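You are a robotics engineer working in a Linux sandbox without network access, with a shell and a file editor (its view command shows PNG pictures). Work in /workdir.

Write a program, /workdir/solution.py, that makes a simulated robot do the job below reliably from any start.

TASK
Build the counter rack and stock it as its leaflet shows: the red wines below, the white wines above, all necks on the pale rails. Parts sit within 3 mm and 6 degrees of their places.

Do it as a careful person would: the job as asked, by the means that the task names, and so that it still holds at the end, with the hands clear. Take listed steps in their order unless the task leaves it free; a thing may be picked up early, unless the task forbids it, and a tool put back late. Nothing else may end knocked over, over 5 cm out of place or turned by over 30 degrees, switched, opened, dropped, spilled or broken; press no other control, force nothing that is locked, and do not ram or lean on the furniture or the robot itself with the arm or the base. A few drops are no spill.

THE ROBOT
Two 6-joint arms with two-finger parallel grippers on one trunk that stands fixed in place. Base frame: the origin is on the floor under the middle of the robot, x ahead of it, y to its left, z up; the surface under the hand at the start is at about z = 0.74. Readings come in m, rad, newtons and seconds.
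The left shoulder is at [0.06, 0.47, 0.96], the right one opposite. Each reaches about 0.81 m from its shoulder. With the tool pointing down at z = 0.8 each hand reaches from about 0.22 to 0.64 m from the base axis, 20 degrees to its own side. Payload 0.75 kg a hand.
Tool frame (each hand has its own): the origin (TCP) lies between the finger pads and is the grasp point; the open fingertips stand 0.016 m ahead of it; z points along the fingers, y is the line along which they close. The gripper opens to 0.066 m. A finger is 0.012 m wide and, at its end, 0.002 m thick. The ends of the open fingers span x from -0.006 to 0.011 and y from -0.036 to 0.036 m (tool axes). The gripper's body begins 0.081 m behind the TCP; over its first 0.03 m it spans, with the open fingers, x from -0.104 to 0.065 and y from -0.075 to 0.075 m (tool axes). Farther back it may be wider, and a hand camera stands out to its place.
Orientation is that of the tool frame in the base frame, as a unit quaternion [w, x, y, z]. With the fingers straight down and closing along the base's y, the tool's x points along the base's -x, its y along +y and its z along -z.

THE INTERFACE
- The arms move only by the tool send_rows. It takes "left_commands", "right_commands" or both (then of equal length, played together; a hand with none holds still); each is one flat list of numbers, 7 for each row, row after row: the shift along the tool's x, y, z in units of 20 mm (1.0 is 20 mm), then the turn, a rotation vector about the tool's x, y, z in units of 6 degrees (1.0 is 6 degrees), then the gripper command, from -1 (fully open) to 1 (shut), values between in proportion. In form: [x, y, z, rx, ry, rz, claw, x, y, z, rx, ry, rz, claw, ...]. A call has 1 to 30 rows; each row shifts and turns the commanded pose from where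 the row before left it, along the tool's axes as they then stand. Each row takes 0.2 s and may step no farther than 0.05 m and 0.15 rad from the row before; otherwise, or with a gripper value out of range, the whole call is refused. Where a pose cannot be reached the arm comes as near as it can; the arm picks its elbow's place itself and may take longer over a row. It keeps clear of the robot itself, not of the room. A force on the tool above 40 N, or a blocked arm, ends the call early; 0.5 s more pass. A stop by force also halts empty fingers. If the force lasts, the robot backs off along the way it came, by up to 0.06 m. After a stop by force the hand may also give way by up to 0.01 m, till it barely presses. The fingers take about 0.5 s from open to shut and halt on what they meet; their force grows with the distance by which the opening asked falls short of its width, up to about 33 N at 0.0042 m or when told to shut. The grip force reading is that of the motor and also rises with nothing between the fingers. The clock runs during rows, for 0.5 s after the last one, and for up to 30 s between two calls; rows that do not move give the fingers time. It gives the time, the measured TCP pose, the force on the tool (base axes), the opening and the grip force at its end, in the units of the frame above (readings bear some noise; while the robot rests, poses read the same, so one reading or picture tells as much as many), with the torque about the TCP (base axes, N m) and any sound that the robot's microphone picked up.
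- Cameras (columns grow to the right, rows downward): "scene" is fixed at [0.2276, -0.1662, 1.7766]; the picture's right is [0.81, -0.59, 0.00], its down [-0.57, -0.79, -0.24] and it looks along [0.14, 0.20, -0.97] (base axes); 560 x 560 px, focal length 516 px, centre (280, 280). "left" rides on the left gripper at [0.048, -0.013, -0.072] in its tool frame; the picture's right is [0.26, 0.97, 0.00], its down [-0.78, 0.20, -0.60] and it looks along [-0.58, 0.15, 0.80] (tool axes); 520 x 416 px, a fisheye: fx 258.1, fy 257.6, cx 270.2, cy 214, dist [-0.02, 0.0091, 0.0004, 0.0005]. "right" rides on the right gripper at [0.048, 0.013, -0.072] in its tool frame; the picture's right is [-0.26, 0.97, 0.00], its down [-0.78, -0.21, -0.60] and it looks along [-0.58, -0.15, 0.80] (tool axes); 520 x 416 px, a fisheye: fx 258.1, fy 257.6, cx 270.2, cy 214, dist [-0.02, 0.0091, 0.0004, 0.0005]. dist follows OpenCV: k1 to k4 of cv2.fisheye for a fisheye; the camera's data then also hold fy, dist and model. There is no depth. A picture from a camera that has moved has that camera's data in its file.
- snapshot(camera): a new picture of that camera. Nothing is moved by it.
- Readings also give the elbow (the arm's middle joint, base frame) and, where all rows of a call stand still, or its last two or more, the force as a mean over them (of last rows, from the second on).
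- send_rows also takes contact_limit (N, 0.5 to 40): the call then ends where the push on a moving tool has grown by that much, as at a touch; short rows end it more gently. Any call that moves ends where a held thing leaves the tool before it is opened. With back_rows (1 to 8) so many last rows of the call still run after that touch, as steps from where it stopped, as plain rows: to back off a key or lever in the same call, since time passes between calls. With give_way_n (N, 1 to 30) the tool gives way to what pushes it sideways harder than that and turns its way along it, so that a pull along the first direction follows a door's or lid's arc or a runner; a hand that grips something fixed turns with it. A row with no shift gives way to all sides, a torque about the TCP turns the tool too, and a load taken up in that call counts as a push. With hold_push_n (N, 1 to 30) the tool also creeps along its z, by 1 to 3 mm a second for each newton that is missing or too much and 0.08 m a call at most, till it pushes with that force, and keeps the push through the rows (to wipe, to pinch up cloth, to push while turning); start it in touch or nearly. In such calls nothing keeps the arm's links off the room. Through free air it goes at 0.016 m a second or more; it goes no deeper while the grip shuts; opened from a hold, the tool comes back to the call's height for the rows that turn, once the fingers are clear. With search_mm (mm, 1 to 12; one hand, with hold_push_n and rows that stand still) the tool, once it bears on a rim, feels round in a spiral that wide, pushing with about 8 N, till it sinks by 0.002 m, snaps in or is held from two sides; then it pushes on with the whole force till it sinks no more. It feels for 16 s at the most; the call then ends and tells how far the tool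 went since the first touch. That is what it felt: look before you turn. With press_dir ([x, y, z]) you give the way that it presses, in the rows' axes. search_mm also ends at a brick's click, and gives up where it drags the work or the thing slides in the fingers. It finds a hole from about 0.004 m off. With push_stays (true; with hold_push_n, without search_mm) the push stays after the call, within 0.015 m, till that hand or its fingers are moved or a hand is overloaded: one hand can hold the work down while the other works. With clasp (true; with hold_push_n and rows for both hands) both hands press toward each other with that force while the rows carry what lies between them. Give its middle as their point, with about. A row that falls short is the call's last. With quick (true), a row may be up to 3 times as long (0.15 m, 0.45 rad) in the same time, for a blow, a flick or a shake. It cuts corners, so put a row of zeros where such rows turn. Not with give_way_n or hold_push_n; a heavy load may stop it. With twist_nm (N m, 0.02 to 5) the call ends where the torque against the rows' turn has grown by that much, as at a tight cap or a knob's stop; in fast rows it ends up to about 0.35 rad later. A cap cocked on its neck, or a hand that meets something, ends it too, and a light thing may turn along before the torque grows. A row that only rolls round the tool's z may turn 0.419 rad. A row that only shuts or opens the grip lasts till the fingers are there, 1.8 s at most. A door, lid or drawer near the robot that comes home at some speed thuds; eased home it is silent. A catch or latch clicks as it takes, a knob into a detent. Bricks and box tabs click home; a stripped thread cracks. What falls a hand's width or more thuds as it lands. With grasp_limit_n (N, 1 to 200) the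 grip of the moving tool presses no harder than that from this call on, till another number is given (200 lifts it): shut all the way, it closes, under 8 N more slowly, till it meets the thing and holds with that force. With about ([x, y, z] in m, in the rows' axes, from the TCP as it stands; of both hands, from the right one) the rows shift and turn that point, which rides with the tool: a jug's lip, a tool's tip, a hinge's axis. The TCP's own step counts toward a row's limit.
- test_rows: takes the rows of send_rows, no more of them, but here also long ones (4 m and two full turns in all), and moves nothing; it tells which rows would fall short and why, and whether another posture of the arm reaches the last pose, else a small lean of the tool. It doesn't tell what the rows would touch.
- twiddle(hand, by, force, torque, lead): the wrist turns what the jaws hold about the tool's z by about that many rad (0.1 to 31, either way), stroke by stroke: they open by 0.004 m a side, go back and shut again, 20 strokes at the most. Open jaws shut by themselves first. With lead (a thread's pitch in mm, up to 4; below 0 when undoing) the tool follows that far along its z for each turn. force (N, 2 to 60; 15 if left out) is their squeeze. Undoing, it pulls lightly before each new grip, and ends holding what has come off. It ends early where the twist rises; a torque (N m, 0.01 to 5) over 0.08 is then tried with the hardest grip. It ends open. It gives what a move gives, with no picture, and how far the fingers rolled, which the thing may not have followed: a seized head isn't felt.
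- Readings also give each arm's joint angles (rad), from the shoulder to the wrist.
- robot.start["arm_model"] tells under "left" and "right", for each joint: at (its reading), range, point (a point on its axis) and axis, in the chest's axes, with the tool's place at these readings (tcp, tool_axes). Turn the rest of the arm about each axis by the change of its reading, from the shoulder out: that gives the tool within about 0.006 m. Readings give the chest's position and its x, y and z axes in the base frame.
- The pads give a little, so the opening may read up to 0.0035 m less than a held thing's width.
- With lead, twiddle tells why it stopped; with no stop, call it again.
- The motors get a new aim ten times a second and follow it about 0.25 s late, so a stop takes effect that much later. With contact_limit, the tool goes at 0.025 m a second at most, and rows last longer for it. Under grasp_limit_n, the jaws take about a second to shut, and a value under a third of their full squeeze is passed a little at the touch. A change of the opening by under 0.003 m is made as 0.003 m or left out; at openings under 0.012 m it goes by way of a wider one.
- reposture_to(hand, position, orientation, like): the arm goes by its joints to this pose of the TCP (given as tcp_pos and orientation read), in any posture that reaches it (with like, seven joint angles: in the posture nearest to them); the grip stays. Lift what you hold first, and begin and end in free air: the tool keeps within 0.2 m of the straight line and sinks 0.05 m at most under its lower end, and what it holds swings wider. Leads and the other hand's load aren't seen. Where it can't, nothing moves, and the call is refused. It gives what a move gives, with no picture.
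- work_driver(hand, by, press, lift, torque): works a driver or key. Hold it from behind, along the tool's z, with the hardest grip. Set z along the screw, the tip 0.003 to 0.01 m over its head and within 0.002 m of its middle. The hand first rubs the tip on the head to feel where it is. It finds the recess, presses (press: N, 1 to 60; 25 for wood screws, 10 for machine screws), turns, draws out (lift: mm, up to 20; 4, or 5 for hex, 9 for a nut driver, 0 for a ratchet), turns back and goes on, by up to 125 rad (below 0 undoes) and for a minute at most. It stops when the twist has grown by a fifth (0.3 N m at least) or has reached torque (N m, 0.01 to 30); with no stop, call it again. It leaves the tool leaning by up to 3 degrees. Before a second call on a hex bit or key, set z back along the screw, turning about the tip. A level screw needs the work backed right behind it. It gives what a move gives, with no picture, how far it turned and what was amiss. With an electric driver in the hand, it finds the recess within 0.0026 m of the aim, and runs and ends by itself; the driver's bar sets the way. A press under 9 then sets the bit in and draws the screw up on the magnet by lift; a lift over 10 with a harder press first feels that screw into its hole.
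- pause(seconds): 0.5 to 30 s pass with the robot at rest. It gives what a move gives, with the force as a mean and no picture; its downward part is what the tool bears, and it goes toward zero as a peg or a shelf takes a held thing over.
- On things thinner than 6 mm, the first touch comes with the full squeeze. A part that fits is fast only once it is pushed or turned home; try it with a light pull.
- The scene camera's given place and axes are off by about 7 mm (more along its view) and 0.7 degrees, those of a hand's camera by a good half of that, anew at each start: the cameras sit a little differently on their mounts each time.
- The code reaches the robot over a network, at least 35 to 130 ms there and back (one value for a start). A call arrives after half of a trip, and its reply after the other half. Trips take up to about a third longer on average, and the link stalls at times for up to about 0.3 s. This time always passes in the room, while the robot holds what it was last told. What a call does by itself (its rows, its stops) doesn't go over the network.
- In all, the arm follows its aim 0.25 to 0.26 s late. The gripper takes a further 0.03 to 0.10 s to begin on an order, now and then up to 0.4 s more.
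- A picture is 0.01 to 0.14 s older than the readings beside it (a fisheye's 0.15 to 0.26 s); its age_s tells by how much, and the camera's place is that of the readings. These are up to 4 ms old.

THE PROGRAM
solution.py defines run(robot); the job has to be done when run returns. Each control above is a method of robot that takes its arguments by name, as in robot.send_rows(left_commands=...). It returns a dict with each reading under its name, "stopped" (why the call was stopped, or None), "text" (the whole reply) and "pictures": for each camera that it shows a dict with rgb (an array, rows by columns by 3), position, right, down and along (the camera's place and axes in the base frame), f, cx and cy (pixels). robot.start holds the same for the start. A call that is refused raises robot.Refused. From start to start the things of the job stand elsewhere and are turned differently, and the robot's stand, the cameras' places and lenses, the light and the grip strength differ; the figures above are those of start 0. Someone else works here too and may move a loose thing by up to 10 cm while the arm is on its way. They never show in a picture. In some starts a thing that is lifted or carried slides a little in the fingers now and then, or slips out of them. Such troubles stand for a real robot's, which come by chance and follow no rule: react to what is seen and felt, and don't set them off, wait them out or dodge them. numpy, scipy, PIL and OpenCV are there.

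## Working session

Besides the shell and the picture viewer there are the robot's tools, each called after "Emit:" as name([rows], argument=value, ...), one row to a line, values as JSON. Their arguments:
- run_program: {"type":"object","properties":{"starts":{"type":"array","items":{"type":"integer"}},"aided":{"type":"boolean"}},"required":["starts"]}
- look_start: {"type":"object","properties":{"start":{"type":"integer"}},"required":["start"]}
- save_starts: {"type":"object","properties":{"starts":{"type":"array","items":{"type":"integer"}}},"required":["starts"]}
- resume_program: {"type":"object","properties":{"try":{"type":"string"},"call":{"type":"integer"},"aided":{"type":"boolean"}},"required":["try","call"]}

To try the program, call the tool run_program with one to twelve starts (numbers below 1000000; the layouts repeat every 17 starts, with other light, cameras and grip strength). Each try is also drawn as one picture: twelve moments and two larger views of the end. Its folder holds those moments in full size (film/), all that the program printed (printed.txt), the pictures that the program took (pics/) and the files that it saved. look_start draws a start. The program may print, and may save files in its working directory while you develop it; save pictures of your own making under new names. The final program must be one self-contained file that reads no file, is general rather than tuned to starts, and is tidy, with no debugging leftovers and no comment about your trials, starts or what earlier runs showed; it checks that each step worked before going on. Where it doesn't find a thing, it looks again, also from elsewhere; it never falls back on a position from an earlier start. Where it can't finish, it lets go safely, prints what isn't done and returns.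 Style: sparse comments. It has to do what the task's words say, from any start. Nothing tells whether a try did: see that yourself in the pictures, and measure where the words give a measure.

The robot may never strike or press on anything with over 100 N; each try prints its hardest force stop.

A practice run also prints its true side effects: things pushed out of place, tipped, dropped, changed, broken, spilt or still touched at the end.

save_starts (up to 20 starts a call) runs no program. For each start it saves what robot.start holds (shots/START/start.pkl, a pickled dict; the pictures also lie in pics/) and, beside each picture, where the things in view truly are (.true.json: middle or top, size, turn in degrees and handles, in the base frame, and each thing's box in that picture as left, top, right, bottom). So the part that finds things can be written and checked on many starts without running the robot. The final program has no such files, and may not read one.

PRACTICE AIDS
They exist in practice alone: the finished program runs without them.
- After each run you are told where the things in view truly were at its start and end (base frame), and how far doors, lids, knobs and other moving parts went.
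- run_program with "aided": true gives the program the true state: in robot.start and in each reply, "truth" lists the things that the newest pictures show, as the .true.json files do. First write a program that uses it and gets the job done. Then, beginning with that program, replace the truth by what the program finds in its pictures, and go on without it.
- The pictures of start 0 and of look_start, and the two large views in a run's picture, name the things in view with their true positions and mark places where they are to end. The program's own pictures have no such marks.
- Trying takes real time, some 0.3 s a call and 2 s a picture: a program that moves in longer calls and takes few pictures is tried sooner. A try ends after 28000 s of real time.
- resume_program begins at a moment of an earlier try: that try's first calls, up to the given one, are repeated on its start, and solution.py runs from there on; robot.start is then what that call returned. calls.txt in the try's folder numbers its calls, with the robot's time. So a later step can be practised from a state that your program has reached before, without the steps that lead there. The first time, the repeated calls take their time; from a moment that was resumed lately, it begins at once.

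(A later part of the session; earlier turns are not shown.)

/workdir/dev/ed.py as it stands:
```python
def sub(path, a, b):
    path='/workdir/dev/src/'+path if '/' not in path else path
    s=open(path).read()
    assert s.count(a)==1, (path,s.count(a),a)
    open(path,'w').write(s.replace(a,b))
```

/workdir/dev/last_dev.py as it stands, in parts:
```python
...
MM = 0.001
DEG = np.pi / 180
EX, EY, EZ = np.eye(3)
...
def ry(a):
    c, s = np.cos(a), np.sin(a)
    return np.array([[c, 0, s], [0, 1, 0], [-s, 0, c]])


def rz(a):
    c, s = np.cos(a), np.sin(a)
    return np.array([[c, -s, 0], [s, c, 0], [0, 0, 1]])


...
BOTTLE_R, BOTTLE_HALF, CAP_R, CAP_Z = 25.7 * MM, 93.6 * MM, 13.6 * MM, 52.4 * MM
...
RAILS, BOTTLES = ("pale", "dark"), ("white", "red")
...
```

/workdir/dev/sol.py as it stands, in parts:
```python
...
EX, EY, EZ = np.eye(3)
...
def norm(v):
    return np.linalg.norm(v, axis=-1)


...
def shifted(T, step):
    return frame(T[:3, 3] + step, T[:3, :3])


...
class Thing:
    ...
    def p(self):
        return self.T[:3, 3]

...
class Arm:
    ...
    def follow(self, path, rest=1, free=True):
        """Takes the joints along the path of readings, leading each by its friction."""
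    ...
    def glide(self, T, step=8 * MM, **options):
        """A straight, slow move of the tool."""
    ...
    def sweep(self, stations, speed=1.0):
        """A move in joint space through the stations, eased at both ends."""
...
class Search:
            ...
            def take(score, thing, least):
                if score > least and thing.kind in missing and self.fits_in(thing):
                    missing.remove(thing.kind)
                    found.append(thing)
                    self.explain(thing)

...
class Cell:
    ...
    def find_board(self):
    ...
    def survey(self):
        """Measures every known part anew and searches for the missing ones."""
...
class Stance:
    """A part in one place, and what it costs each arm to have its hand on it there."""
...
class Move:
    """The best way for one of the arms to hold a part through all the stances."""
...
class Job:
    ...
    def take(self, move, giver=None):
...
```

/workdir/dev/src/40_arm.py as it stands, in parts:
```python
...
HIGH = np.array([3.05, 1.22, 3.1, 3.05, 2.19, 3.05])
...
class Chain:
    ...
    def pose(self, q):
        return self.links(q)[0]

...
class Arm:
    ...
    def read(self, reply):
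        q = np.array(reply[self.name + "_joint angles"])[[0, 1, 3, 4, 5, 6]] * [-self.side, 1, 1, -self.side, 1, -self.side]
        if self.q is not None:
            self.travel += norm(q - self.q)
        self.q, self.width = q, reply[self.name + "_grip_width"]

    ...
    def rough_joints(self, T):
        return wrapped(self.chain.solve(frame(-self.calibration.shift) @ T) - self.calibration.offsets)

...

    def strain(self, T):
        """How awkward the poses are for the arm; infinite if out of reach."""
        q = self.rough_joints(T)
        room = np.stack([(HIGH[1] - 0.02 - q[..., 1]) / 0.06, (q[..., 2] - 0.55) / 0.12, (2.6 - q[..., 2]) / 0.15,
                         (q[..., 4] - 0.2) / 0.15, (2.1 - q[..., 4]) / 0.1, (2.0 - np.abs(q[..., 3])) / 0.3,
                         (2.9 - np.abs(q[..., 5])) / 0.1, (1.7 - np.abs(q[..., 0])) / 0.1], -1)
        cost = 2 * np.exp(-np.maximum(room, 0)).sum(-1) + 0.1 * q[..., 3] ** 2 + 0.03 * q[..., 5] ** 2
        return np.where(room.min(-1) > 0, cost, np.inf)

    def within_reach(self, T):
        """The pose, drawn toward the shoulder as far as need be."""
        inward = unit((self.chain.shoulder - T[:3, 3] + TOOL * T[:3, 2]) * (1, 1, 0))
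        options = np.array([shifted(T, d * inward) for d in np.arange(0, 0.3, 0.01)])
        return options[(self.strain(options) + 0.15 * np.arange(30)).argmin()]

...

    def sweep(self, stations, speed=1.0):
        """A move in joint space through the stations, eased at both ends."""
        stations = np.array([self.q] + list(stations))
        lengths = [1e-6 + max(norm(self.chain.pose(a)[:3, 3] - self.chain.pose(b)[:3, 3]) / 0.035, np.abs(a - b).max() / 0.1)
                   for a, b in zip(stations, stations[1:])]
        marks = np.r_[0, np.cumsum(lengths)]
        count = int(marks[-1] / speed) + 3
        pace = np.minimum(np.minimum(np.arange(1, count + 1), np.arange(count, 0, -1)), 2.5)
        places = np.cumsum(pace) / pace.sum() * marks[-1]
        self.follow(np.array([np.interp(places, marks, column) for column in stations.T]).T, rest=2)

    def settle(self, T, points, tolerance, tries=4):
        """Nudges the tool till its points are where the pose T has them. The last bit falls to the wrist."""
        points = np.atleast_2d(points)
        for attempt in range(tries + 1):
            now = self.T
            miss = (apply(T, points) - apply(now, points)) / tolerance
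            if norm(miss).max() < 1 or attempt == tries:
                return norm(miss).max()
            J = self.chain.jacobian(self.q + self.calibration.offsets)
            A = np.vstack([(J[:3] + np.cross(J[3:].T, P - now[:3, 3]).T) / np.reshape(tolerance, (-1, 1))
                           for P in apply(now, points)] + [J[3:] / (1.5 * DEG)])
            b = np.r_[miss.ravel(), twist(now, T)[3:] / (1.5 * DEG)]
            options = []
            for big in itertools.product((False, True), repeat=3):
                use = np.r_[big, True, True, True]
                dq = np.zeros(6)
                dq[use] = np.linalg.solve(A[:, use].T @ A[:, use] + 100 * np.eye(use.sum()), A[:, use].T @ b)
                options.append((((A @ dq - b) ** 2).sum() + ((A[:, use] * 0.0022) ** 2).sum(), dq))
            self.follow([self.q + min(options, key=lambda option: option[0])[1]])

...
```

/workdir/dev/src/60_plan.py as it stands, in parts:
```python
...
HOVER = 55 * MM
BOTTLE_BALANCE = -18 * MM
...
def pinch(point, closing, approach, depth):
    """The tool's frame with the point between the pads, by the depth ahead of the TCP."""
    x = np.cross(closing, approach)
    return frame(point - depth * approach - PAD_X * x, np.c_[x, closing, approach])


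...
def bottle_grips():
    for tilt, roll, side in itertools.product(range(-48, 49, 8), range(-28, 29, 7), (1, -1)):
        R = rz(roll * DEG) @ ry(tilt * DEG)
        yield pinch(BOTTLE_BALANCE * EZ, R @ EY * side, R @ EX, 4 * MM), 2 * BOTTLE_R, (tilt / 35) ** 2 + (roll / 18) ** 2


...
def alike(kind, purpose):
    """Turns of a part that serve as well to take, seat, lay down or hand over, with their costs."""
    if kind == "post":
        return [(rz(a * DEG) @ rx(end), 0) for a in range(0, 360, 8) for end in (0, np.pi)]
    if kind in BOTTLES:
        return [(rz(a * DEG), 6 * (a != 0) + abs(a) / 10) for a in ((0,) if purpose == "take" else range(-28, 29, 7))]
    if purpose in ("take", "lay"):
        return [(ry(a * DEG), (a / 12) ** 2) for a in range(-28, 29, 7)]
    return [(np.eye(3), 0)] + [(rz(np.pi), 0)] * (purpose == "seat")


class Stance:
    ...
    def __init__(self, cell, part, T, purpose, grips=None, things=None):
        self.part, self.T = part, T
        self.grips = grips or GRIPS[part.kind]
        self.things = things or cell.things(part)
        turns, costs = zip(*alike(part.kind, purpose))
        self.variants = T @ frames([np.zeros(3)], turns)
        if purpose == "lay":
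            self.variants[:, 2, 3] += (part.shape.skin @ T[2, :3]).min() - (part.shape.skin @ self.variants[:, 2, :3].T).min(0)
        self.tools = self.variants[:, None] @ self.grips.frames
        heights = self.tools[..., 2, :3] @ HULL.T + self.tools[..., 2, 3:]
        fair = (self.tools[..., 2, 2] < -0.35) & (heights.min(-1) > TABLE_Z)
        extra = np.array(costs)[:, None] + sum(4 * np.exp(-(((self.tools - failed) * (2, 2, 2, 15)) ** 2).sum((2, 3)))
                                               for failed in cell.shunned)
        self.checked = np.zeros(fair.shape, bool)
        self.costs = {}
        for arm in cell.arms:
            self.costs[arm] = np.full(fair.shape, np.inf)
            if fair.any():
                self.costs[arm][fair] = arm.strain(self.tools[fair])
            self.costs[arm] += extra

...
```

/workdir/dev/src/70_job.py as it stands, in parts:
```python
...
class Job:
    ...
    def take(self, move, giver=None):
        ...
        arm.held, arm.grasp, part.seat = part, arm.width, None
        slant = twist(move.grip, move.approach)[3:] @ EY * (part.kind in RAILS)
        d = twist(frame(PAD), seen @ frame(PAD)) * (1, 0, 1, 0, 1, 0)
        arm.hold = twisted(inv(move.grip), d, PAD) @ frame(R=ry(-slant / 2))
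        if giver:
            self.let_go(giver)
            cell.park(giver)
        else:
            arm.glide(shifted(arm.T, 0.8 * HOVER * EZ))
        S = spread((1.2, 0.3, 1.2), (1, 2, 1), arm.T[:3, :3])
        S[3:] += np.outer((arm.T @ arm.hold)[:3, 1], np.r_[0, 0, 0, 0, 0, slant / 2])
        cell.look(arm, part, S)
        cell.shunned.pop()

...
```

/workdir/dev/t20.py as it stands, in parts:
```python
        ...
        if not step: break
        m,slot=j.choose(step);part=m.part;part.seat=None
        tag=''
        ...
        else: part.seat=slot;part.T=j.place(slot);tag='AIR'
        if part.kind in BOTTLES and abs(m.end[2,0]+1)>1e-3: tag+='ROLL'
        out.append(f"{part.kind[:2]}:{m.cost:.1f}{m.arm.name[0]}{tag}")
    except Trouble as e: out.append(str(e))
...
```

```bash
cd /workdir && cat runs/013*/trace.txt
```

```text
extend n25 to 0.90 q 0.89 0.92 F 19 
retract n25 q 0.70 1.31 F 18 
extend n25 to 0.75 q 0.98 0.73 F 24 
retract n25 q 0.70 1.30 F 19 
extend n25 to 0.60 q 1.06 0.59 F 26 
retract n25 q 0.70 1.31 F 20 
extend n8 to 0.90 q 0.90 0.89 F 22 
retract n8 q 0.70 1.30 F 12 
extend n8 to 0.75 q 0.98 0.75 F 10 
retract n8 q 0.70 1.31 F 17 
extend n8 to 0.60 q 1.06 0.58 F 26 
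retract n8 q 0.70 1.30 F 20 
zig out q 0.86 0.66 F 25 
down q 1.01 0.70 F 25 
nudge (0.01, -0.02) q 1.02 0.67 F 13 
nudge (-0.01, 0.02) q 1.00 0.70 F 31 
nudge (-0.02, 0) q 0.98 0.70 F 9 
nudge (0, 0.02) q 0.98 0.71 F 22 
nudge (0.02, 0) q 1.00 0.70 F 4 
nudge (0, -0.02) q 1.00 0.68 F 22 
lift E+ q 0.92 0.71 F 23 
lift E- q 0.84 0.70 F 10 
zig q 0.69 0.70 F 11 
zag q 0.70 1.19 F 4 
zig out q 0.94 0.50 F 23 
down q 1.04 0.60 F 5 
nudge (0.01, -0.02) q 1.04 0.60 F 13 
nudge (-0.01, 0.02) q 1.04 0.62 F 24 
nudge (-0.02, 0) q 1.02 0.62 F 12 
nudge (0, 0.02) q 1.02 0.65 F 15 
nudge (0.02, 0) q 1.02 0.67 F 7 
nudge (0, -0.02) q 1.02 0.67 F 13 
lift E+ q 0.95 0.69 F 31 
lift E- q 0.87 0.67 F 13 
zig q 0.72 0.65 F 31 
zag q 0.73 1.14 F 4 
```

```bash
cd /workdir && cat dev/sol.py > solution.py && cat >> solution.py <<'E'

def run(robot):
    out, last = [], {}
    class R:
        start = robot.start
        def snapshot(self, **k): return robot.snapshot(**k)
        def send_rows(self, **k):
            last.update(robot.send_rows(**k)); return last
    job = Job(R()); cell = job.cell
    cell.find_board(); cell.survey()
    arm = cell.arms[1]
    part = [p for p in cell.parts if p.kind == "white"][0]
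    job.take(Move([arm], Stance(cell, part, part.T, "take")))
    arm.glide(shifted(arm.T, 0.08 * EZ))
    def posture(e, lift=0.0):
        return np.array([0.0, 1.42 - 0.196 - (e - 0.196) / 2 - lift, e, 0, 1.0, 0])
    def go(name, path):
        try:
            arm.follow(path); s = ""
        except Trouble as t:
            s = "STOP " + str(t)[26:45]
        out.append("%s q %.2f %.2f F %.0f %s %s" % (name, arm.q[1], arm.q[2], norm(np.array(last["right_force"])), last["right_force"], s))
    arm.sweep([posture(1.3, 0.2)]); arm.sweep([posture(1.3)])
    for e in (1.1, 1.0, 0.9, 0.8, 0.7):
        q = posture(e)
        go("extend to %.2f" % e, np.linspace(arm.q, q, 10)[1:])
        go("  lift E+", np.linspace(arm.q, arm.q + (0, -0.08, 0.03, 0, 0, 0), 7)[1:])
        go("  down", np.linspace(arm.q, q, 7)[1:])
        go("  lift E+ W+", np.linspace(arm.q, arm.q + (0, -0.08, 0.03, 0, 0.05, 0), 7)[1:])
        go("  down", np.linspace(arm.q, q, 7)[1:])
        go("  lift E- W+", np.linspace(arm.q, arm.q + (0, -0.08, -0.01, 0, 0.08, 0), 7)[1:])
        go("  down", np.linspace(arm.q, q, 7)[1:])
        go("  retract", np.linspace(arm.q, posture(1.3), 10)[1:])
    open("trace.txt", "w").write("\n".join(out) + "\n")
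E
```

```text
(no output)
```

Emit:
run_program(starts=[36], aided=true)

```text
start 36: the program ran to its end; ended at 150 s after 76 calls; force stops 9, the hardest at 40 N; side effects: rack white is still touched; picture: runs/014_start36/film.png
truly, at the start (base frame, m): brass rack post middle [0.265, -0.104, 0.785], turned -17.0 degrees; brass rack post middle [0.36, -0.295, 0.785], turned -77.0 degrees; brass rack post middle [0.569, -0.088, 0.785], turned 31.0 degrees; brass rack post middle [0.501, -0.481, 0.785], turned -153.0 degrees; pale neck rail middle [0.562, -0.327, 0.764], turned 95.0 degrees; dark body rail middle [0.534, -0.025, 0.764], turned -90.0 degrees; sealed red quarter bottle middle [0.365, 0.095, 0.775], turned 90.0 degrees; sealed red quarter bottle middle [0.365, 0.183, 0.775], turned 90.0 degrees; sealed white quarter bottle middle [0.365, -0.395, 0.775], turned 90.0 degrees; sealed white quarter bottle middle [0.365, -0.483, 0.775], turned 90.0 degrees; bottle rack base middle [0.369, -0.15, 0.77], turned -90.0 degrees; counter rack work board middle [0.409, -0.15, 0.751], turned -90.0 degrees; counter rack leaflet middle [0.77, -0.05, 0.873], turned -105.0 degrees
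truly, at the end (base frame, m): brass rack post middle [0.265, -0.104, 0.785], turned -17.0 degrees; brass rack post middle [0.36, -0.295, 0.785], turned -77.0 degrees; brass rack post middle [0.569, -0.088, 0.785], turned 31.0 degrees; brass rack post middle [0.531, -0.402, 0.759], turned 51.0 degrees; pale neck rail middle [0.562, -0.327, 0.764], turned 96.0 degrees; dark body rail middle [0.534, -0.025, 0.764], turned -90.0 degrees; sealed red quarter bottle middle [0.365, 0.095, 0.775], turned 90.0 degrees; sealed red quarter bottle middle [0.365, 0.183, 0.775], turned 90.0 degrees; sealed white quarter bottle middle [0.698, -0.47, 0.837], turned 93.0 degrees; sealed white quarter bottle middle [0.364, -0.483, 0.775], turned 90.0 degrees; chocolate carton middle [0.334, 0.595, 0.75], turned -90.0 degrees; sealed tea tin middle [0.454, 0.595, 0.751], turned -90.0 degrees; counter rack leaflet middle [0.77, -0.05, 0.873], turned -105.0 degrees
```

```bash
cd /workdir && cat runs/014*/trace.txt
```

```text
extend to 1.10 q 0.77 1.10 F 21 [-20.5, 0.0, -2.6] 
  lift E+ q 0.70 1.12 F 25 [24.1, -1.1, -6.4] 
  down q 0.77 1.10 F 9 [-9.1, 0.1, -0.2] 
  lift E+ W+ q 0.69 1.14 F 22 [20.6, -0.2, -7.1] 
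  down q 0.77 1.11 F 17 [-17.2, -0.1, -1.5] 
  lift E- W+ q 0.69 1.09 F 14 [11.3, 0.1, -8.5] 
  down q 0.77 1.10 F 3 [-2.9, 0.5, 1.3] 
  retract q 0.68 1.29 F 21 [19.9, -0.2, -7.8] 
extend to 1.00 q 0.82 1.00 F 22 [-22.0, -0.3, -2.4] 
  lift E+ q 0.74 1.04 F 26 [25.6, 0.2, -5.0] 
  down q 0.82 1.00 F 21 [-20.7, -0.7, -2.5] 
  lift E+ W+ q 0.73 1.04 F 25 [24.3, 0.2, -6.5] 
  down q 0.82 1.00 F 19 [-19.1, 0.1, -2.2] 
  lift E- W+ q 0.75 0.98 F 12 [2.7, 0.2, -11.3] 
  down q 0.82 1.00 F 2 [-1.4, 0.0, 1.3] 
  retract q 0.67 1.29 F 23 [20.9, -0.3, -8.4] 
extend to 0.90 q 0.87 0.90 F 24 [-23.6, -0.1, -3.0] 
  lift E+ q 0.79 0.93 F 13 [9.4, 0.6, -8.8] 
  down q 0.87 0.91 F 23 [-22.5, -0.3, -3.1] 
  lift E+ W+ q 0.79 0.93 F 29 [28.2, -0.4, -5.6] 
  down q 0.87 0.90 F 22 [-21.5, -0.3, -2.7] 
  lift E- W+ q 0.80 0.87 F 12 [4.4, 0.9, -11.2] 
  down q 0.88 0.89 F 8 [-7.8, -0.5, -0.9] 
  retract q 0.86 0.98 F 15 [-15.1, 0.9, -3.3] STOP  stopped in row 4 (
extend to 0.80 q 0.91 0.77 F 27 [-26.7, 0.1, -4.9] 
  lift E+ q 0.91 0.81 F 25 [-24.6, 0.0, -3.9] STOP  stopped in row 3 (
  down q 0.91 0.79 F 19 [-18.6, 0.3, -2.7] 
  lift E+ W+ q 0.91 0.80 F 8 [-8.0, 0.1, -1.0] STOP  stopped in row 3 (
  down q 0.91 0.79 F 3 [3.1, -0.2, 0.2] 
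  lift E- W+ q 0.91 0.79 F 17 [-17.3, 0.8, -2.1] STOP  stopped in row 4 (
  down q 0.92 0.79 F 5 [-4.9, 0.1, 0.3] 
  retract q 0.91 0.88 F 17 [-16.7, -0.3, -3.1] STOP  stopped in row 3 (
extend to 0.70 q 0.97 0.68 F 10 [10.0, 0.1, 0.5] 
  lift E+ q 0.96 0.70 F 10 [9.7, 0.6, -0.2] STOP  stopped in row 3 (
  down q 0.96 0.70 F 9 [9.3, 0.5, -0.7] 
  lift E+ W+ q 0.96 0.70 F 4 [-4.2, -0.1, -1.5] STOP  stopped in row 4 (
  down q 0.96 0.70 F 1 [0.9, 0.1, -0.6] 
  lift E- W+ q 0.96 0.67 F 10 [10.3, 0.3, -0.1] STOP  stopped in row 5 (
  down q 0.97 0.69 F 3 [-2.6, 0.6, 0.5] 
  retract q 0.97 0.76 F 19 [-18.5, 0.1, -2.9] STOP  stopped in row 3 (
```

```bash
cd /workdir/dev && python - <<'E'
from ed import sub
sub('40_arm.py','''    def strain(self, T):
        """How awkward the poses are for the arm; infinite if out of reach."""
        q = self.rough_joints(T)
        room = np.stack([(HIGH[1] - 0.02 - q[..., 1]) / 0.06, (q[..., 2] - 0.55) / 0.12, (2.6''','''    def strain(self, T, load):
        """How awkward the poses are for the arm; infinite if out of reach.

        With a load on a nearly straight arm, the joints' friction alone reads as an overload.
        """
        q = self.rough_joints(T)
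        room = np.stack([(HIGH[1] - 0.02 - q[..., 1]) / 0.06, (q[..., 2] - 0.55 - 0.43 * load) / 0.14, (2.6''')
sub('40_arm.py','self.strain(options) +','self.strain(options, self.load) +')
sub('60_plan.py','arm.strain(self.tools[fair])','arm.strain(self.tools[fair], part.kind in BOTTLES)')
sub('/workdir/dev/t20.py','''out.append(f"{part.kind[:2]}:{m.cost:.1f}{m.arm.name[0]}{tag}")''','''el=min(m.arm.rough_joints(T)[2] for T in (T0@m.approach,m.end@m.grip))
        out.append(f"{part.kind[:2]}:{m.cost:.1f}{m.arm.name[0]}{tag}"+(f"(e{el:.2f})" if el<(1.15 if part.kind in BOTTLES else .85) else ""))''')
sub('/workdir/dev/t20.py',"part=m.part;part.seat=None","part=m.part;part.seat=None;T0=part.T")
E
./build.sh; (python t20.py 0 1 2 3 4 5 6 7 8 > /tmp/a.txt 2>&1 &) ; python t20.py 9 10 11 12 13 14 15 16; sleep 15; cat /tmp/a.txt; grep -n "TAKE\|PUT\|JUDGE" ../runs/012_start44/trace.txt | cut -c1-150 | head -14
```

```text
9 23.2s po:0.2rLAY[ 399. -210.  786.] re:2.1l(e1.06) re:0.9r re:2.8l(e1.09) po:0.2l po:0.2r po:0.2r po:0.2l da:1.6l pa:0.7r wh:1.8r wh:1.6r
10 17.7s po:0.2rLAY[ 449. -210.  786.] re:4.1l(e0.98) re:1.5r re:4.3l(e1.11) po:1.4r po:0.3l po:0.2r po:0.2l da:2.8l(e0.84) pa:1.3r(e0.81) wh:2.6r(e1.08) wh:1.9r
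11 4.7s re:3.2l(e1.08) re:1.8l po:3.2r po:0.9l po:0.3l po:0.2r da:0.8l pa:0.4r wh:3.7r(e1.01) wh:2.0r
12 23.2s po:0.3lLAY[399. 160. 786.] re:3.2l(e1.08) re:1.8l po:0.5l po:0.2l po:0.2l po:0.2r da:0.9l pa:0.9r wh:3.7r(e1.00) wh:2.0r
13 4.4s re:1.5l(e1.13) re:3.0l(e1.11) re:2.4l(e1.14) po:2.8r(e0.76) po:0.5l po:0.3r po:0.2r da:2.0l(e0.79) pa:1.8r wh:1.9r(e1.09) wh:2.9l(e1.05) wh:2.6r
14 22.0s po:0.2rLAY[ 449. -210.  786.] re:3.8l(e1.11) re:1.6r(e1.15) re:3.8l(e1.11) po:0.6r po:0.4l po:0.2r po:0.2r da:2.6l(e0.83) pa:1.2r(e0.84) wh:2.7r(e1.06) wh:1.9r
15 4.5s re:3.8l(e1.11) re:1.5r(e1.13) re:3.8l(e1.11) po:0.3r po:0.3r po:0.2l po:0.2l da:3.6l(e0.82) pa:3.2r(e0.81) wh:2.6r(e1.08) wh:1.9r
16 5.4s pa:3.2rLAY[ 577. -282.  764.](e0.69) re:3.9l(e1.11) re:1.5r re:4.0l(e1.11) po:3.0l po:0.3r po:0.3r po:0.1l da:3.4l pa:0.3r wh:2.6r(e1.08) wh:1.9r
0 4.4s re:3.2l(e1.08) re:1.8l po:0.9r po:0.4l po:0.4l po:0.2r da:0.8l pa:0.6r wh:3.6r(e1.02) wh:1.9r
1 22.7s po:0.2rLAY[ 449. -260.  786.] re:10.1l(e1.03) re:0.8r re:13.2lROLL(e0.98) po:0.5l po:0.3l po:0.3r po:0.2r da:3.4l(e0.75) pa:5.1rAIR(e0.73) wh:1.2r wh:1.5r
2 30.8s po:0.3rLAY[319.  10. 786.] re:13.6lROLL(e1.03) re:0.9lLAY[287.  64. 776.] re:5.1r(e1.06) po:0.9r po:0.4r po:0.2r po:0.2r da:2.8r pa:0.3r wh:0.5r wh:1.5r
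3 11.7s re:15.2lROLL(e1.06) re:1.4r re:15.3lROLL(e1.06) po:0.8l(e0.85) po:0.3r po:0.2r po:0.2r pa:1.9r(e0.81) da:9.1l(e0.65) wh:2.1r(e1.11) wh:1.9r
4 3.3s re:4.9l(e1.11) re:1.5r re:4.3l(e1.11) po:0.3r po:0.3l po:0.2r po:0.1l da:2.4l(e0.81) pa:0.4r wh:2.6r(e1.08) wh:1.9r
5 3.6s re:5.2l(e1.08) re:0.5r re:4.6l(e1.02) po:2.9l po:0.7r po:0.3r po:0.2l da:2.2l(e0.84) pa:0.5r wh:0.9r wh:1.6r
6 4.2s re:1.6l(e1.12) re:3.4l(e1.08) re:2.5l(e1.14) po:0.6r po:0.4l po:0.2r po:0.2l pa:1.7r da:11.4l(e0.79) wh:2.0r(e1.09) wh:2.9l(e1.05) wh:2.6r
7 24.2s po:0.4rLAY[319.  10. 786.] re:13.1lROLL(e0.98) re:0.4lLAY[328. 101. 776.] re:5.5r(e1.00) po:0.7r po:0.4r po:0.2r po:0.2r pa:0.4r da:6.3l(e0.80) wh:0.5r wh:1.6r
8 2.5s re:3.3l(e1.07) re:1.8l po:0.5r po:1.0r po:0.1r po:10.9r da:0.9l pa:0.3r wh:3.7r(e1.01) wh:2.0r
22:  44.7 TAKE post right cost 0.2 [0.311 -0.062 0.786] -> [0.452 -0.208 0.785] grip [4 0 13] tool z [0.00 -0.00 -1.00] x [-1.00 -0.00 -0.00] 
35:  86.9 PUT aside cost 0.0 [0.452 -0.208 0.785] tool z [0.00 -0.02 -1.00]
68: 115.2 TAKE red left cost 1.3 [0.419 0.199 0.776] -> [0.420 -0.012 0.796] grip [-4 -1 -21] tool z [0.14 -0.12 -0.98] x [-0.99 -0.02 -0.14] 
84: 135.3 PUT slot cost 0.3 [0.420 -0.012 0.796] tool z [0.16 -0.13 -0.98]
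117: 159.1 JUDGE red [-0.0 -0.0 0.1] 0.0 deg seated
118: 159.1 TAKE red right cost 0.4 [0.420 -0.012 0.796] -> [0.420 -0.084 0.796] grip [-4 0 -21] tool z [0.14 0.00 -0.99] x [-0.99 -0.00 -0.14] 
133: 181.9 PUT slot cost 0.2 [0.420 -0.086 0.796] tool z [0.14 0.00 -0.99]
152: 195.0 JUDGE red [-0.0 -0.0 -0.7] 0.0 deg seated
153: 195.0 TAKE red left cost 2.0 [0.417 0.285 0.776] -> [0.420 -0.013 0.796] grip [-4 -1 -21] tool z [0.14 -0.12 -0.98] x [-0.99 -0.02 -0.14] 
167: 213.9 PUT slot cost 1.3 [0.420 -0.013 0.796] tool z [0.14 -0.12 -0.98]
188: 230.5 JUDGE red [0.0 -0.0 -0.4] 0.0 deg seated
189: 230.5 TAKE post right cost 1.2 [0.552 -0.082 0.786] -> [0.479 -0.139 0.813] grip [2 0 14] tool z [0.20 0.06 -0.98] x [-0.94 -0.27 -0.21] 
202: 252.3 PUT slot cost 0.1 [0.479 -0.139 0.813] tool z [0.07 0.19 -0.98]
216: 268.5 JUDGE post [-0.1 0.0 0.2] 0.1 deg seated
```

```bash
cd /workdir/dev && python - <<'E'
from ed import sub
sub('40_arm.py','(q[..., 2] - 0.55 - 0.43 * load) / 0.14','(q[..., 2] - 0.55 - 0.35 * load) / 0.14')
s=open('src/40_arm.py').read()
a=s.index('    def sweep(');b=s.index('    def settle(')
s=s[:a]+'''    def sweep(self, stations):
        """A move in joint space through the stations, eased at both ends and slow where it carries at a stretch."""
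        path = np.vstack([np.linspace(a, b, 12) for a, b in zip([self.q] + stations, stations)])
        places = np.array([self.chain.pose(q)[:3, 3] for q in path])
        lengths = np.maximum(norm(np.diff(places, axis=0)) / 0.035, np.abs(np.diff(path, axis=0)).max(1) / 0.1) + 1e-6
        if self.held:
            lengths *= 1 + 4 * np.clip((0.9 + 0.3 * self.load - path[1:, 2]) / 0.2, 0, 1)
        marks = np.r_[0, np.cumsum(lengths)]
        count = int(marks[-1]) + 3
        pace = np.minimum(np.minimum(np.arange(1, count + 1), np.arange(count, 0, -1)), 2.5)
        self.follow(np.array([np.interp(np.cumsum(pace) / pace.sum() * marks[-1], marks, column) for column in path.T]).T, rest=2)

'''+s[b:]
open('src/40_arm.py','w').write(s)
sub('60_plan.py','''range(-48, 49, 8), range(-28, 29, 7), (1, -1)):
        R = rz(roll * DEG) @ ry(tilt * DEG)
        yield pinch(BOTTLE_BALANCE * EZ, R @ EY * side, R @ EX, 4 * MM), 2 * BOTTLE_R, (tilt / 35) ** 2 + (roll / 18) ** 2''','''range(-48, 49, 6), range(-36, 37, 4), (1, -1)):
        R = rz(roll * DEG) @ ry(tilt * DEG)
        yield (pinch(BOTTLE_BALANCE * EZ, R @ EY * side, R @ EX, (4 if abs(roll) < 22 else 7.5) * MM), 2 * BOTTLE_R,
               (tilt / 35) ** 2 + (roll / 20) ** 2)''')
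sub('60_plan.py','''6 * (a != 0) + abs(a) / 10) for a in ((0,) if purpose == "take" else range(-28, 29, 7))]''','''7 * (a > 5 or a < -5) + abs(a) / 4) for a in ((0,) if purpose == "take" else range(-28, 29, 4))]''')
sub('60_plan.py','''7 * (a > 5 or a < -5)''','''7 * (abs(a) > 5)''')
sub('70_job.py','arm.glide(shifted(arm.T, 0.8 * HOVER * EZ))','arm.glide(shifted(arm.T, 0.8 * HOVER * EZ), step=5 * MM)')
sub('/workdir/dev/t20.py',"tag+='ROLL'","tag+='ROLL%.0f'%np.degrees(np.arccos(-m.end[2,0]))")
E
./build.sh; (python t20.py 1 2 3 > /tmp/a.txt 2>&1 &) ; python t20.py 7 5 4 0 6; sleep 15; cat /tmp/a.txt
```

```text
7 21.7s po:0.4rLAY[319.  10. 786.] re:5.5r(e0.98) re:7.3lROLL4(e0.93) po:0.7r po:0.4r po:0.2r po:0.2r pa:0.4r da:6.3l(e0.80) wh:0.4r wh:1.5r
5 4.2s re:3.9l(e0.92) re:0.4r re:3.7l(e1.03) po:2.9l po:0.7r po:0.3r po:0.2l da:2.2l(e0.84) pa:0.5r wh:0.7r wh:1.5r
4 4.1s re:3.3l(e1.00) re:1.2r(e1.09) re:3.3l(e1.00) po:0.3r po:0.3l po:0.2r po:0.1l da:2.4l(e0.81) pa:0.4r wh:2.1r(e1.11) wh:1.6r
0 4.8s re:2.5l(e1.00) re:1.6l po:0.9r po:0.4l po:0.4l po:0.2r da:0.8l pa:0.6r wh:2.8r(e1.04) wh:1.6r
6 4.3s re:3.7l(e1.03) re:2.0l po:0.6r po:0.4l po:0.2r po:0.2l pa:1.7r da:11.4l(e0.79) wh:3.7r(e1.07) wh:2.1r(e1.13)
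1 21.4s po:0.2rLAY[ 449. -260.  786.] re:6.1lROLL4(e0.91) re:0.6r re:8.1lROLL4(e0.92) po:0.5l po:0.3l po:0.3r po:0.2r da:3.4l(e0.75) pa:5.1rAIR(e0.73) wh:0.9r(e1.12) wh:1.4r
2 26.6s po:0.3rLAY[319.  10. 786.] re:6.2r(e0.97) re:7.4lROLL4(e0.92) po:0.9r po:0.4r po:0.2r po:0.2r da:2.8r pa:0.3r wh:0.5r wh:1.5r
3 3.9s re:8.6lROLL4(e0.94) re:1.1r re:8.7lROLL4(e0.94) po:0.8l(e0.85) po:0.3r po:0.2r po:0.2r pa:1.9r(e0.81) da:9.1l(e0.65) wh:1.6r(e1.05) wh:1.6r
```

```bash
cd /workdir && wc -l dev/src/*.py && cat dev/build.sh
```

```text
  121 dev/src/10_geom.py
  299 dev/src/20_shapes.py
  271 dev/src/30_vision.py
  324 dev/src/40_arm.py
  158 dev/src/45_search.py
  255 dev/src/50_cell.py
  148 dev/src/60_plan.py
  311 dev/src/70_job.py
 1887 total
#!/bin/bash
# build.sh [dev|final]: dev/sol.py always; solution.py with or without the harness
cd /workdir; cat dev/src/*.py > dev/sol.py
[ "$1" = dev ] && cat dev/sol.py dev/harness.py > solution.py
[ "$1" = final ] && cp dev/sol.py solution.py
python -m pyflakes dev/sol.py 2>/dev/null; python -m py_compile dev/sol.py
```

```bash
cd /workdir && cat dev/src/70_job.py
```

```text
# ---------------------------------------------------------------- the job

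PIN = PIN_END - POST_HALF
RAIL_TOP = 2 * (PLATE_HALF[2] + RAIL_HALF[2])
STOREY = 2 * (POST_HALF + RAIL_HALF[2])
BOTTLE_X, BOTTLE_Z = -1.7 * MM, 45.6 * MM
NECK_TO_PALE = rz(np.pi) @ LYING
EASY, HARD = 5, 14  # costs of a move
SETBACKS = 14


class Slot:
    """A place in the rack, in the frame of its base."""

    def __init__(self, kind, p, R=np.eye(3)):
        self.kind, self.pose = kind, frame(p, R)


# The leaflet's steps.
STEPS = ([Slot("red", (BOTTLE_X, y, BOTTLE_Z), NECK_TO_PALE) for y in (-NOTCH_Y, NOTCH_Y)],
         [Slot("post", (x, y, RAIL_TOP + POST_HALF)) for x in (-RAIL_X, RAIL_X) for y in (-HOLE_Y, HOLE_Y)],
         [Slot(kind, (x, 0, RAIL_TOP + STOREY - RAIL_HALF[2])) for kind, x in zip(RAILS, (-RAIL_X, RAIL_X))],
         [Slot("white", (BOTTLE_X, y, BOTTLE_Z + STOREY), NECK_TO_PALE) for y in (-NOTCH_Y, NOTCH_Y)])
SLOTS = [slot for step in STEPS for slot in step]
# The points of a part that have to meet their marks; the heights at which they are lined up, and how closely.
LEADS = {"post": ([(0, 0, -PIN_END)], [(PIN + 3 * MM, (0.55, 0.55, 1.5))])}
LEADS.update(dict.fromkeys(RAILS, ([(0, y, -RAIL_HALF[2]) for y in (-HOLE_Y, HOLE_Y)], [(PIN + 3 * MM, (0.65, 0.65, 1.8))])))
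LEADS.update(dict.fromkeys(BOTTLES, ([(0, 0, z) for z in (-RAIL_X, RAIL_X)], [(15 * MM, (2, 1.5, 3)), (4 * MM, (0.8, 1.2, 2))])))
FEELERS = np.array([(0, 0, 0), (0, 0, 0), (1.3, 0, 0), (-1.3, 0, 0), (0, 1.3, 0), (0, -1.3, 0)]) * MM


def off_place(part, T):
    """How far the part is from the pose, along the pose's axes, and the angle that matters for its kind."""
    turn = angle(part.axis, Thing(part.kind, T).axis)
    if part.kind not in BOTTLES:
        turn = min(turn, np.pi - turn)
    if part.kind in RAILS:
        turn = max(turn, angle(part.T[:3, 2], T[:3, 2]) / 3)
    return local(T, part.p), turn


class Job:
    def __init__(self, robot):
        self.cell = Cell(robot)
        self.tries = dict.fromkeys(SLOTS, 0)

    def place(self, slot):
        return self.cell.base.T @ slot.pose

    def ghosts(self, slots):
        return [Thing(slot.kind, self.place(slot)) for slot in slots if not self.occupant(slot)]

    def occupant(self, slot):
        return next((part for part in self.cell.parts if part.seat is slot), None)

    def judge(self, part):
        """Notes the slot in which the part sits, as last seen. A bottle is tried again if it lies near the limit."""
        part.seat = None
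        for slot in SLOTS:
            if slot.kind == part.kind:
                off, turn = off_place(part, self.place(slot))
                limit = 4.5 if part.kind not in BOTTLES else 1.7 if self.tries[slot] < 3 else 2.8
                if norm(off[:2]) < 4 * MM and abs(off[2]) < limit * MM and turn < (5 if part.kind == "post" else 2.5) * DEG:
                    part.seat = slot
        self.cell.tidy(part)

    def take(self, move, giver=None):
        cell, arm, part = self.cell, move.arm, move.part

        def above(height):
            T = part.T @ move.approach
            return shifted(T, height * way_out(T))

        def look(doubt):
            cell.look(arm, part, spread(doubt, 0.5 * doubt) if giver else rest_spread(part, cell.board, doubt))

        if not giver:
            cell.park(cell.other(arm))
        arm.opening = opening_for(move.width)
        cell.route(arm, above(HOVER))
        for doubt in (3.5, 1.5):
            look(doubt)
            if norm(twist(arm.T, above(HOVER)) * (1, 1, 0.3, 0.1, 0.1, 0.1)) < 3 * MM:
                break
            arm.glide(above(HOVER))
        cell.shunned.append(above(0))
        arm.glide(above(22 * MM))
        arm.settle(above(20 * MM), PAD, np.array([2, 2, 5]) * MM, tries=2)
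        arm.glide(above(4 * MM))
        look(1.5)
        arm.settle(above(0), PAD, np.array([1.0, 1.0, 1.5]) * MM, tries=3)
        seen = inv(arm.T) @ part.T @ move.approach
        arm.grip(0)
        if not -6 * MM < arm.width - move.width < 9 * MM:
            raise Trouble("the fingers missed the %s part" % part.kind)
        arm.held, arm.grasp, part.seat = part, arm.width, None
        slant = twist(move.grip, move.approach)[3:] @ EY * (part.kind in RAILS)
        d = twist(frame(PAD), seen @ frame(PAD)) * (1, 0, 1, 0, 1, 0)
        arm.hold = twisted(inv(move.grip), d, PAD) @ frame(R=ry(-slant / 2))
        if giver:
            self.let_go(giver)
            cell.park(giver)
        else:
            arm.glide(shifted(arm.T, 0.8 * HOVER * EZ), step=5 * MM)
        S = spread((1.2, 0.3, 1.2), (1, 2, 1), arm.T[:3, :3])
        S[3:] += np.outer((arm.T @ arm.hold)[:3, 1], np.r_[0, 0, 0, 0, 0, slant / 2])
        cell.look(arm, part, S)
        cell.shunned.pop()

    def let_go(self, arm):
        arm.held = None
        arm.grip(opening_for(arm.width + 2 * MM))
        arm.glide(shifted(arm.T, HOVER * way_out(arm.T)))

    def put(self, move, slot=None):
        """Sets the held part into the slot, or lays it down where the move ends."""
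        cell, arm, part = self.cell, move.arm, move.part
        pose = inv(cell.base.T) @ move.end
        leads, stages = LEADS[part.kind]
        leads = local(move.end, apply(move.stop, leads))
        snug = slot or part.kind == "post" and move.stop[2, 2] > 0.9
        if slot:
            self.tries[slot] += 1
        if not snug:
            stages = [(5 * MM, (3, 3, 2))]

        def above(height, aside=0):
            return shifted(cell.base.T @ pose, height * EZ + aside) @ inv(arm.hold)

        def line_up(height, aside, tolerance):
            arm.glide(above(height + 1 * MM, aside))
            for _ in range(4):
                arm.settle(above(height, aside), apply(arm.hold, leads), tolerance)
                cell.look(arm)
                if arm.settle(above(height, aside), apply(arm.hold, leads), tolerance, tries=0) < 1.5:
                    break

        cell.shunned.append(above(0))
        cell.route(arm, above(stages[0][0] + 25 * MM))
        for attempt, aside in enumerate(FEELERS * (part.kind not in BOTTLES)):
            cell.look(arm, part, spread((1.5, 0.3, 1.5), (0.6, 2, 0.6), arm.T[:3, :3]))
            for height, tolerance in stages[-1:] if attempt else stages:
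                line_up(height, aside, np.array(tolerance) * MM)
            arm.glide(above(-1 * MM, aside), step=3 * MM, free=False)
            cell.look(arm)
            off = (apply(part.T, leads) - apply(cell.base.T @ pose, leads)) @ cell.base.T[:3, :3]
            askew = part.kind in BOTTLES and attempt < 3 and abs(off[:, 0].mean()) > 1.3 * MM
            if not snug or off[:, 2].max() < 0.55 * PIN and not askew:
                break
            arm.glide(shifted(arm.T, (stages[-1][0] + 3 * MM - off[:, 2].mean()) * EZ), step=4 * MM)
        else:
            raise Trouble("the %s part does not go in" % part.kind)
        if off[:, 2].min() > 2 * MM:
            arm.glide(shifted(arm.T, -off[:, 2].min() * EZ), step=3 * MM, free=False)
        cell.shunned.pop()
        part.T = cell.base.T @ pose if snug else frame(move.end[:3, 3], levelled(Thing(part.kind, move.end)))
        self.let_go(arm)
        cell.look(arm, part, spread(1.2, 1) if snug else spread(4, 3))
        if slot and part.kind in BOTTLES and norm(off_place(part, self.place(slot))[0][:2]) < 4 * MM:
            part.seat = slot
            cell.tidy(part)
            cell.look(arm, part, spread((1.5, 0.2, 0.1), 0.1))
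        self.judge(part)

    def detour(self, part, slot, first):
        """The best first leg of a way to the slot, and the other hand's move if it has to take the part over.

        first gives the move that brings the part to a stop.
        """
        cell = self.cell
        fitting = slot or min((other for other in SLOTS if other.kind == part.kind), key=lambda other: norm(self.place(other)[:3, 3] - part.p))
        goal = Stance(cell, part, self.place(fitting), "seat")
        options = [(np.inf, None, None)]
        for T in free_places(cell, part, cell.things(part) + self.ghosts(SLOTS), False, 40):
            move = first(T, "lay")
            if move.cost < np.inf:
                onward = Move(cell.arms, Stance(cell, part, T, "take"), goal).cost
                options.append((move.cost + min(onward, 100), move, None))
        if slot and part.kind in RAILS and min(option[0] for option in options) > 2 * HARD:
            for T in free_places(cell, part, cell.things(part), True, 150):
                move = first(T, "pass")
                if move.cost < np.inf:
                    things = cell.things(part) + [Thing("hand", T @ move.grip, Hand(move.width))]
                    onward = Move([cell.other(move.arm)], Stance(cell, part, T, "pass", things=things), goal)
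                    options.append((move.cost + onward.cost, move, onward))
        return min(options, key=lambda option: option[0])

    def away(self, part, slot):
        source = Stance(self.cell, part, part.T, "take")
        return self.detour(part, slot, lambda T, purpose: Move(self.cell.arms, source, Stance(self.cell, part, T, purpose)))

    def deliver(self, arm, slot):
        """Brings the held part to the slot, or as far as it can get as it is held. With no slot, lays it down."""
        cell, part = self.cell, arm.held

        def first(T, purpose):
            return Move([arm], Stance(cell, part, T, purpose, Grips([(inv(arm.hold), arm.width, 0)])))

        if slot:
            move = first(self.place(slot), "seat")
            if move.cost < np.inf:
                return self.put(move, slot)
        _, move, onward = self.detour(part, slot, first)
        if not move:
            raise Trouble("no place to lay the %s part down" % part.kind)
        if not onward:
            return self.put(move)
        cell.route(arm, move.end @ move.grip)
        cell.look(arm, part, spread(1.2, 1.5))
        self.take(onward, arm)
        self.deliver(onward.arm, slot)

    def choose(self, step):
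        """The next part to take, by its move, and the slot it is meant for."""
        cell = self.cell
        loose = [part for part in cell.parts if not part.seat and any(slot.kind == part.kind for slot in step)]
        empty = [slot for slot in step if not self.occupant(slot)]
        for part in cell.parts:
            if not part.seat and clearance(apply(part.T, part.shape.skin), self.ghosts(step))[0].min() < 15 * MM:
                if part in loose:
                    loose = [part]
                    break
                move = self.away(part, None)[1]
                if move:
                    return move, None
        sources = {part: Stance(cell, part, part.T, "take") for part in loose}
        moves = {(part, slot): Move(cell.arms, sources[part], Stance(cell, part, self.place(slot), "seat"))
                 for part in loose for slot in empty if part.kind == slot.kind}
        if not moves:
            raise Trouble("a %s part is not to be found" % empty[0].kind)
        pairings = [[pair for pair in zip(order, empty) if pair in moves]
                    for order in itertools.permutations(loose + [None] * (len(empty) - len(loose)))]
        pairs = min(pairings, key=lambda pairing: sum(min(moves[pair].cost, 99) - 1000 for pair in pairing))
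        easy = [pair for pair in pairs if moves[pair].cost < EASY]
        part, slot = max(easy, key=lambda pair: moves[pair].cost) if easy else min(pairs, key=lambda pair: moves[pair].cost)
        options = [(moves[part, slot].cost, moves[part, slot])]
        for sitter in [] if easy else [other for other in cell.parts if other.seat in step and other.kind == part.kind]:
            shift = Move(cell.arms, Stance(cell, sitter, sitter.T, "take"), Stance(cell, sitter, self.place(slot), "seat"))
            things = [thing for thing in cell.things(part) if thing is not sitter] + [Thing(part.kind, self.place(slot))]
            refill = Move(cell.arms, sources[part], Stance(cell, part, self.place(sitter.seat), "seat", things=things))
            options.append((shift.cost + refill.cost + 2, shift))
        if min(cost for cost, _ in options) > HARD:
            cost, move, _ = self.away(part, slot)
            options.append((cost + 4, move))
        cost, move = min(options, key=lambda option: option[0])
        if cost < np.inf:
            return move, slot
        neighbours = {other: other.distance(part.spine(1)).min() for other in cell.parts if other is not part and not other.seat}
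        for other in sorted(neighbours, key=neighbours.get):
            move = self.away(other, None)[1] if neighbours[other] < 60 * MM else None
            if move:
                return move, None
        raise Trouble("a %s part is out of reach" % part.kind)

    def open_step(self):
        """The first step with an empty slot, apart from those that rails or bottles already cover."""
        covered = max([k for k in (2, 3) if any(map(self.occupant, STEPS[k]))], default=0)
        return next((step for step in STEPS[covered:] if not all(map(self.occupant, step))), None)

    def free_hands(self):
        """Lays down whatever is still held and lifts the open hands."""
        cell = self.cell
        for arm in cell.arms:
            for attempt in range(4):
                try:
                    if arm.held and not arm.emptied:
                        arm.grip(0)
                    if arm.emptied:
                        cell.parts.remove(arm.held)
                        arm.held = None
                    if arm.held and attempt < 2:
                        arm.glide(shifted(arm.T, 25 * MM * EZ))
                        self.deliver(arm, None)
                    if arm.held:
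                        gap = np.minimum(*clearance(apply(arm.T @ arm.hold, arm.held.shape.skin), cell.things(arm.held))).min()
                        arm.glide(shifted(arm.T, -gap * EZ), free=False)
                    if arm.T[2, 3] < BOARD_Z + 0.2 or arm.held:
                        self.let_go(arm)
                    break
                except Trouble as trouble:
                    print(trouble)

    def work(self):
        cell = self.cell
        cell.find_board()
        for _ in range(SETBACKS):
            try:
                cell.survey()
                for part in cell.parts:
                    self.judge(part)
                if not self.open_step():
                    break
                for _ in range(2 * len(SLOTS)):
                    step = self.open_step()
                    if step:
                        move, slot = self.choose(step)
                        self.take(move)
                        self.deliver(move.arm, slot)
            except Trouble as trouble:
                print(trouble)
                self.free_hands()
        for arm in cell.arms:
            cell.park(arm)
        left = [slot.kind for slot in SLOTS if not self.occupant(slot)]
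        print("not done, still to be set: " + ", ".join(left) if left else "the rack is built and stocked")


def run(robot):
    Job(robot).work()
```

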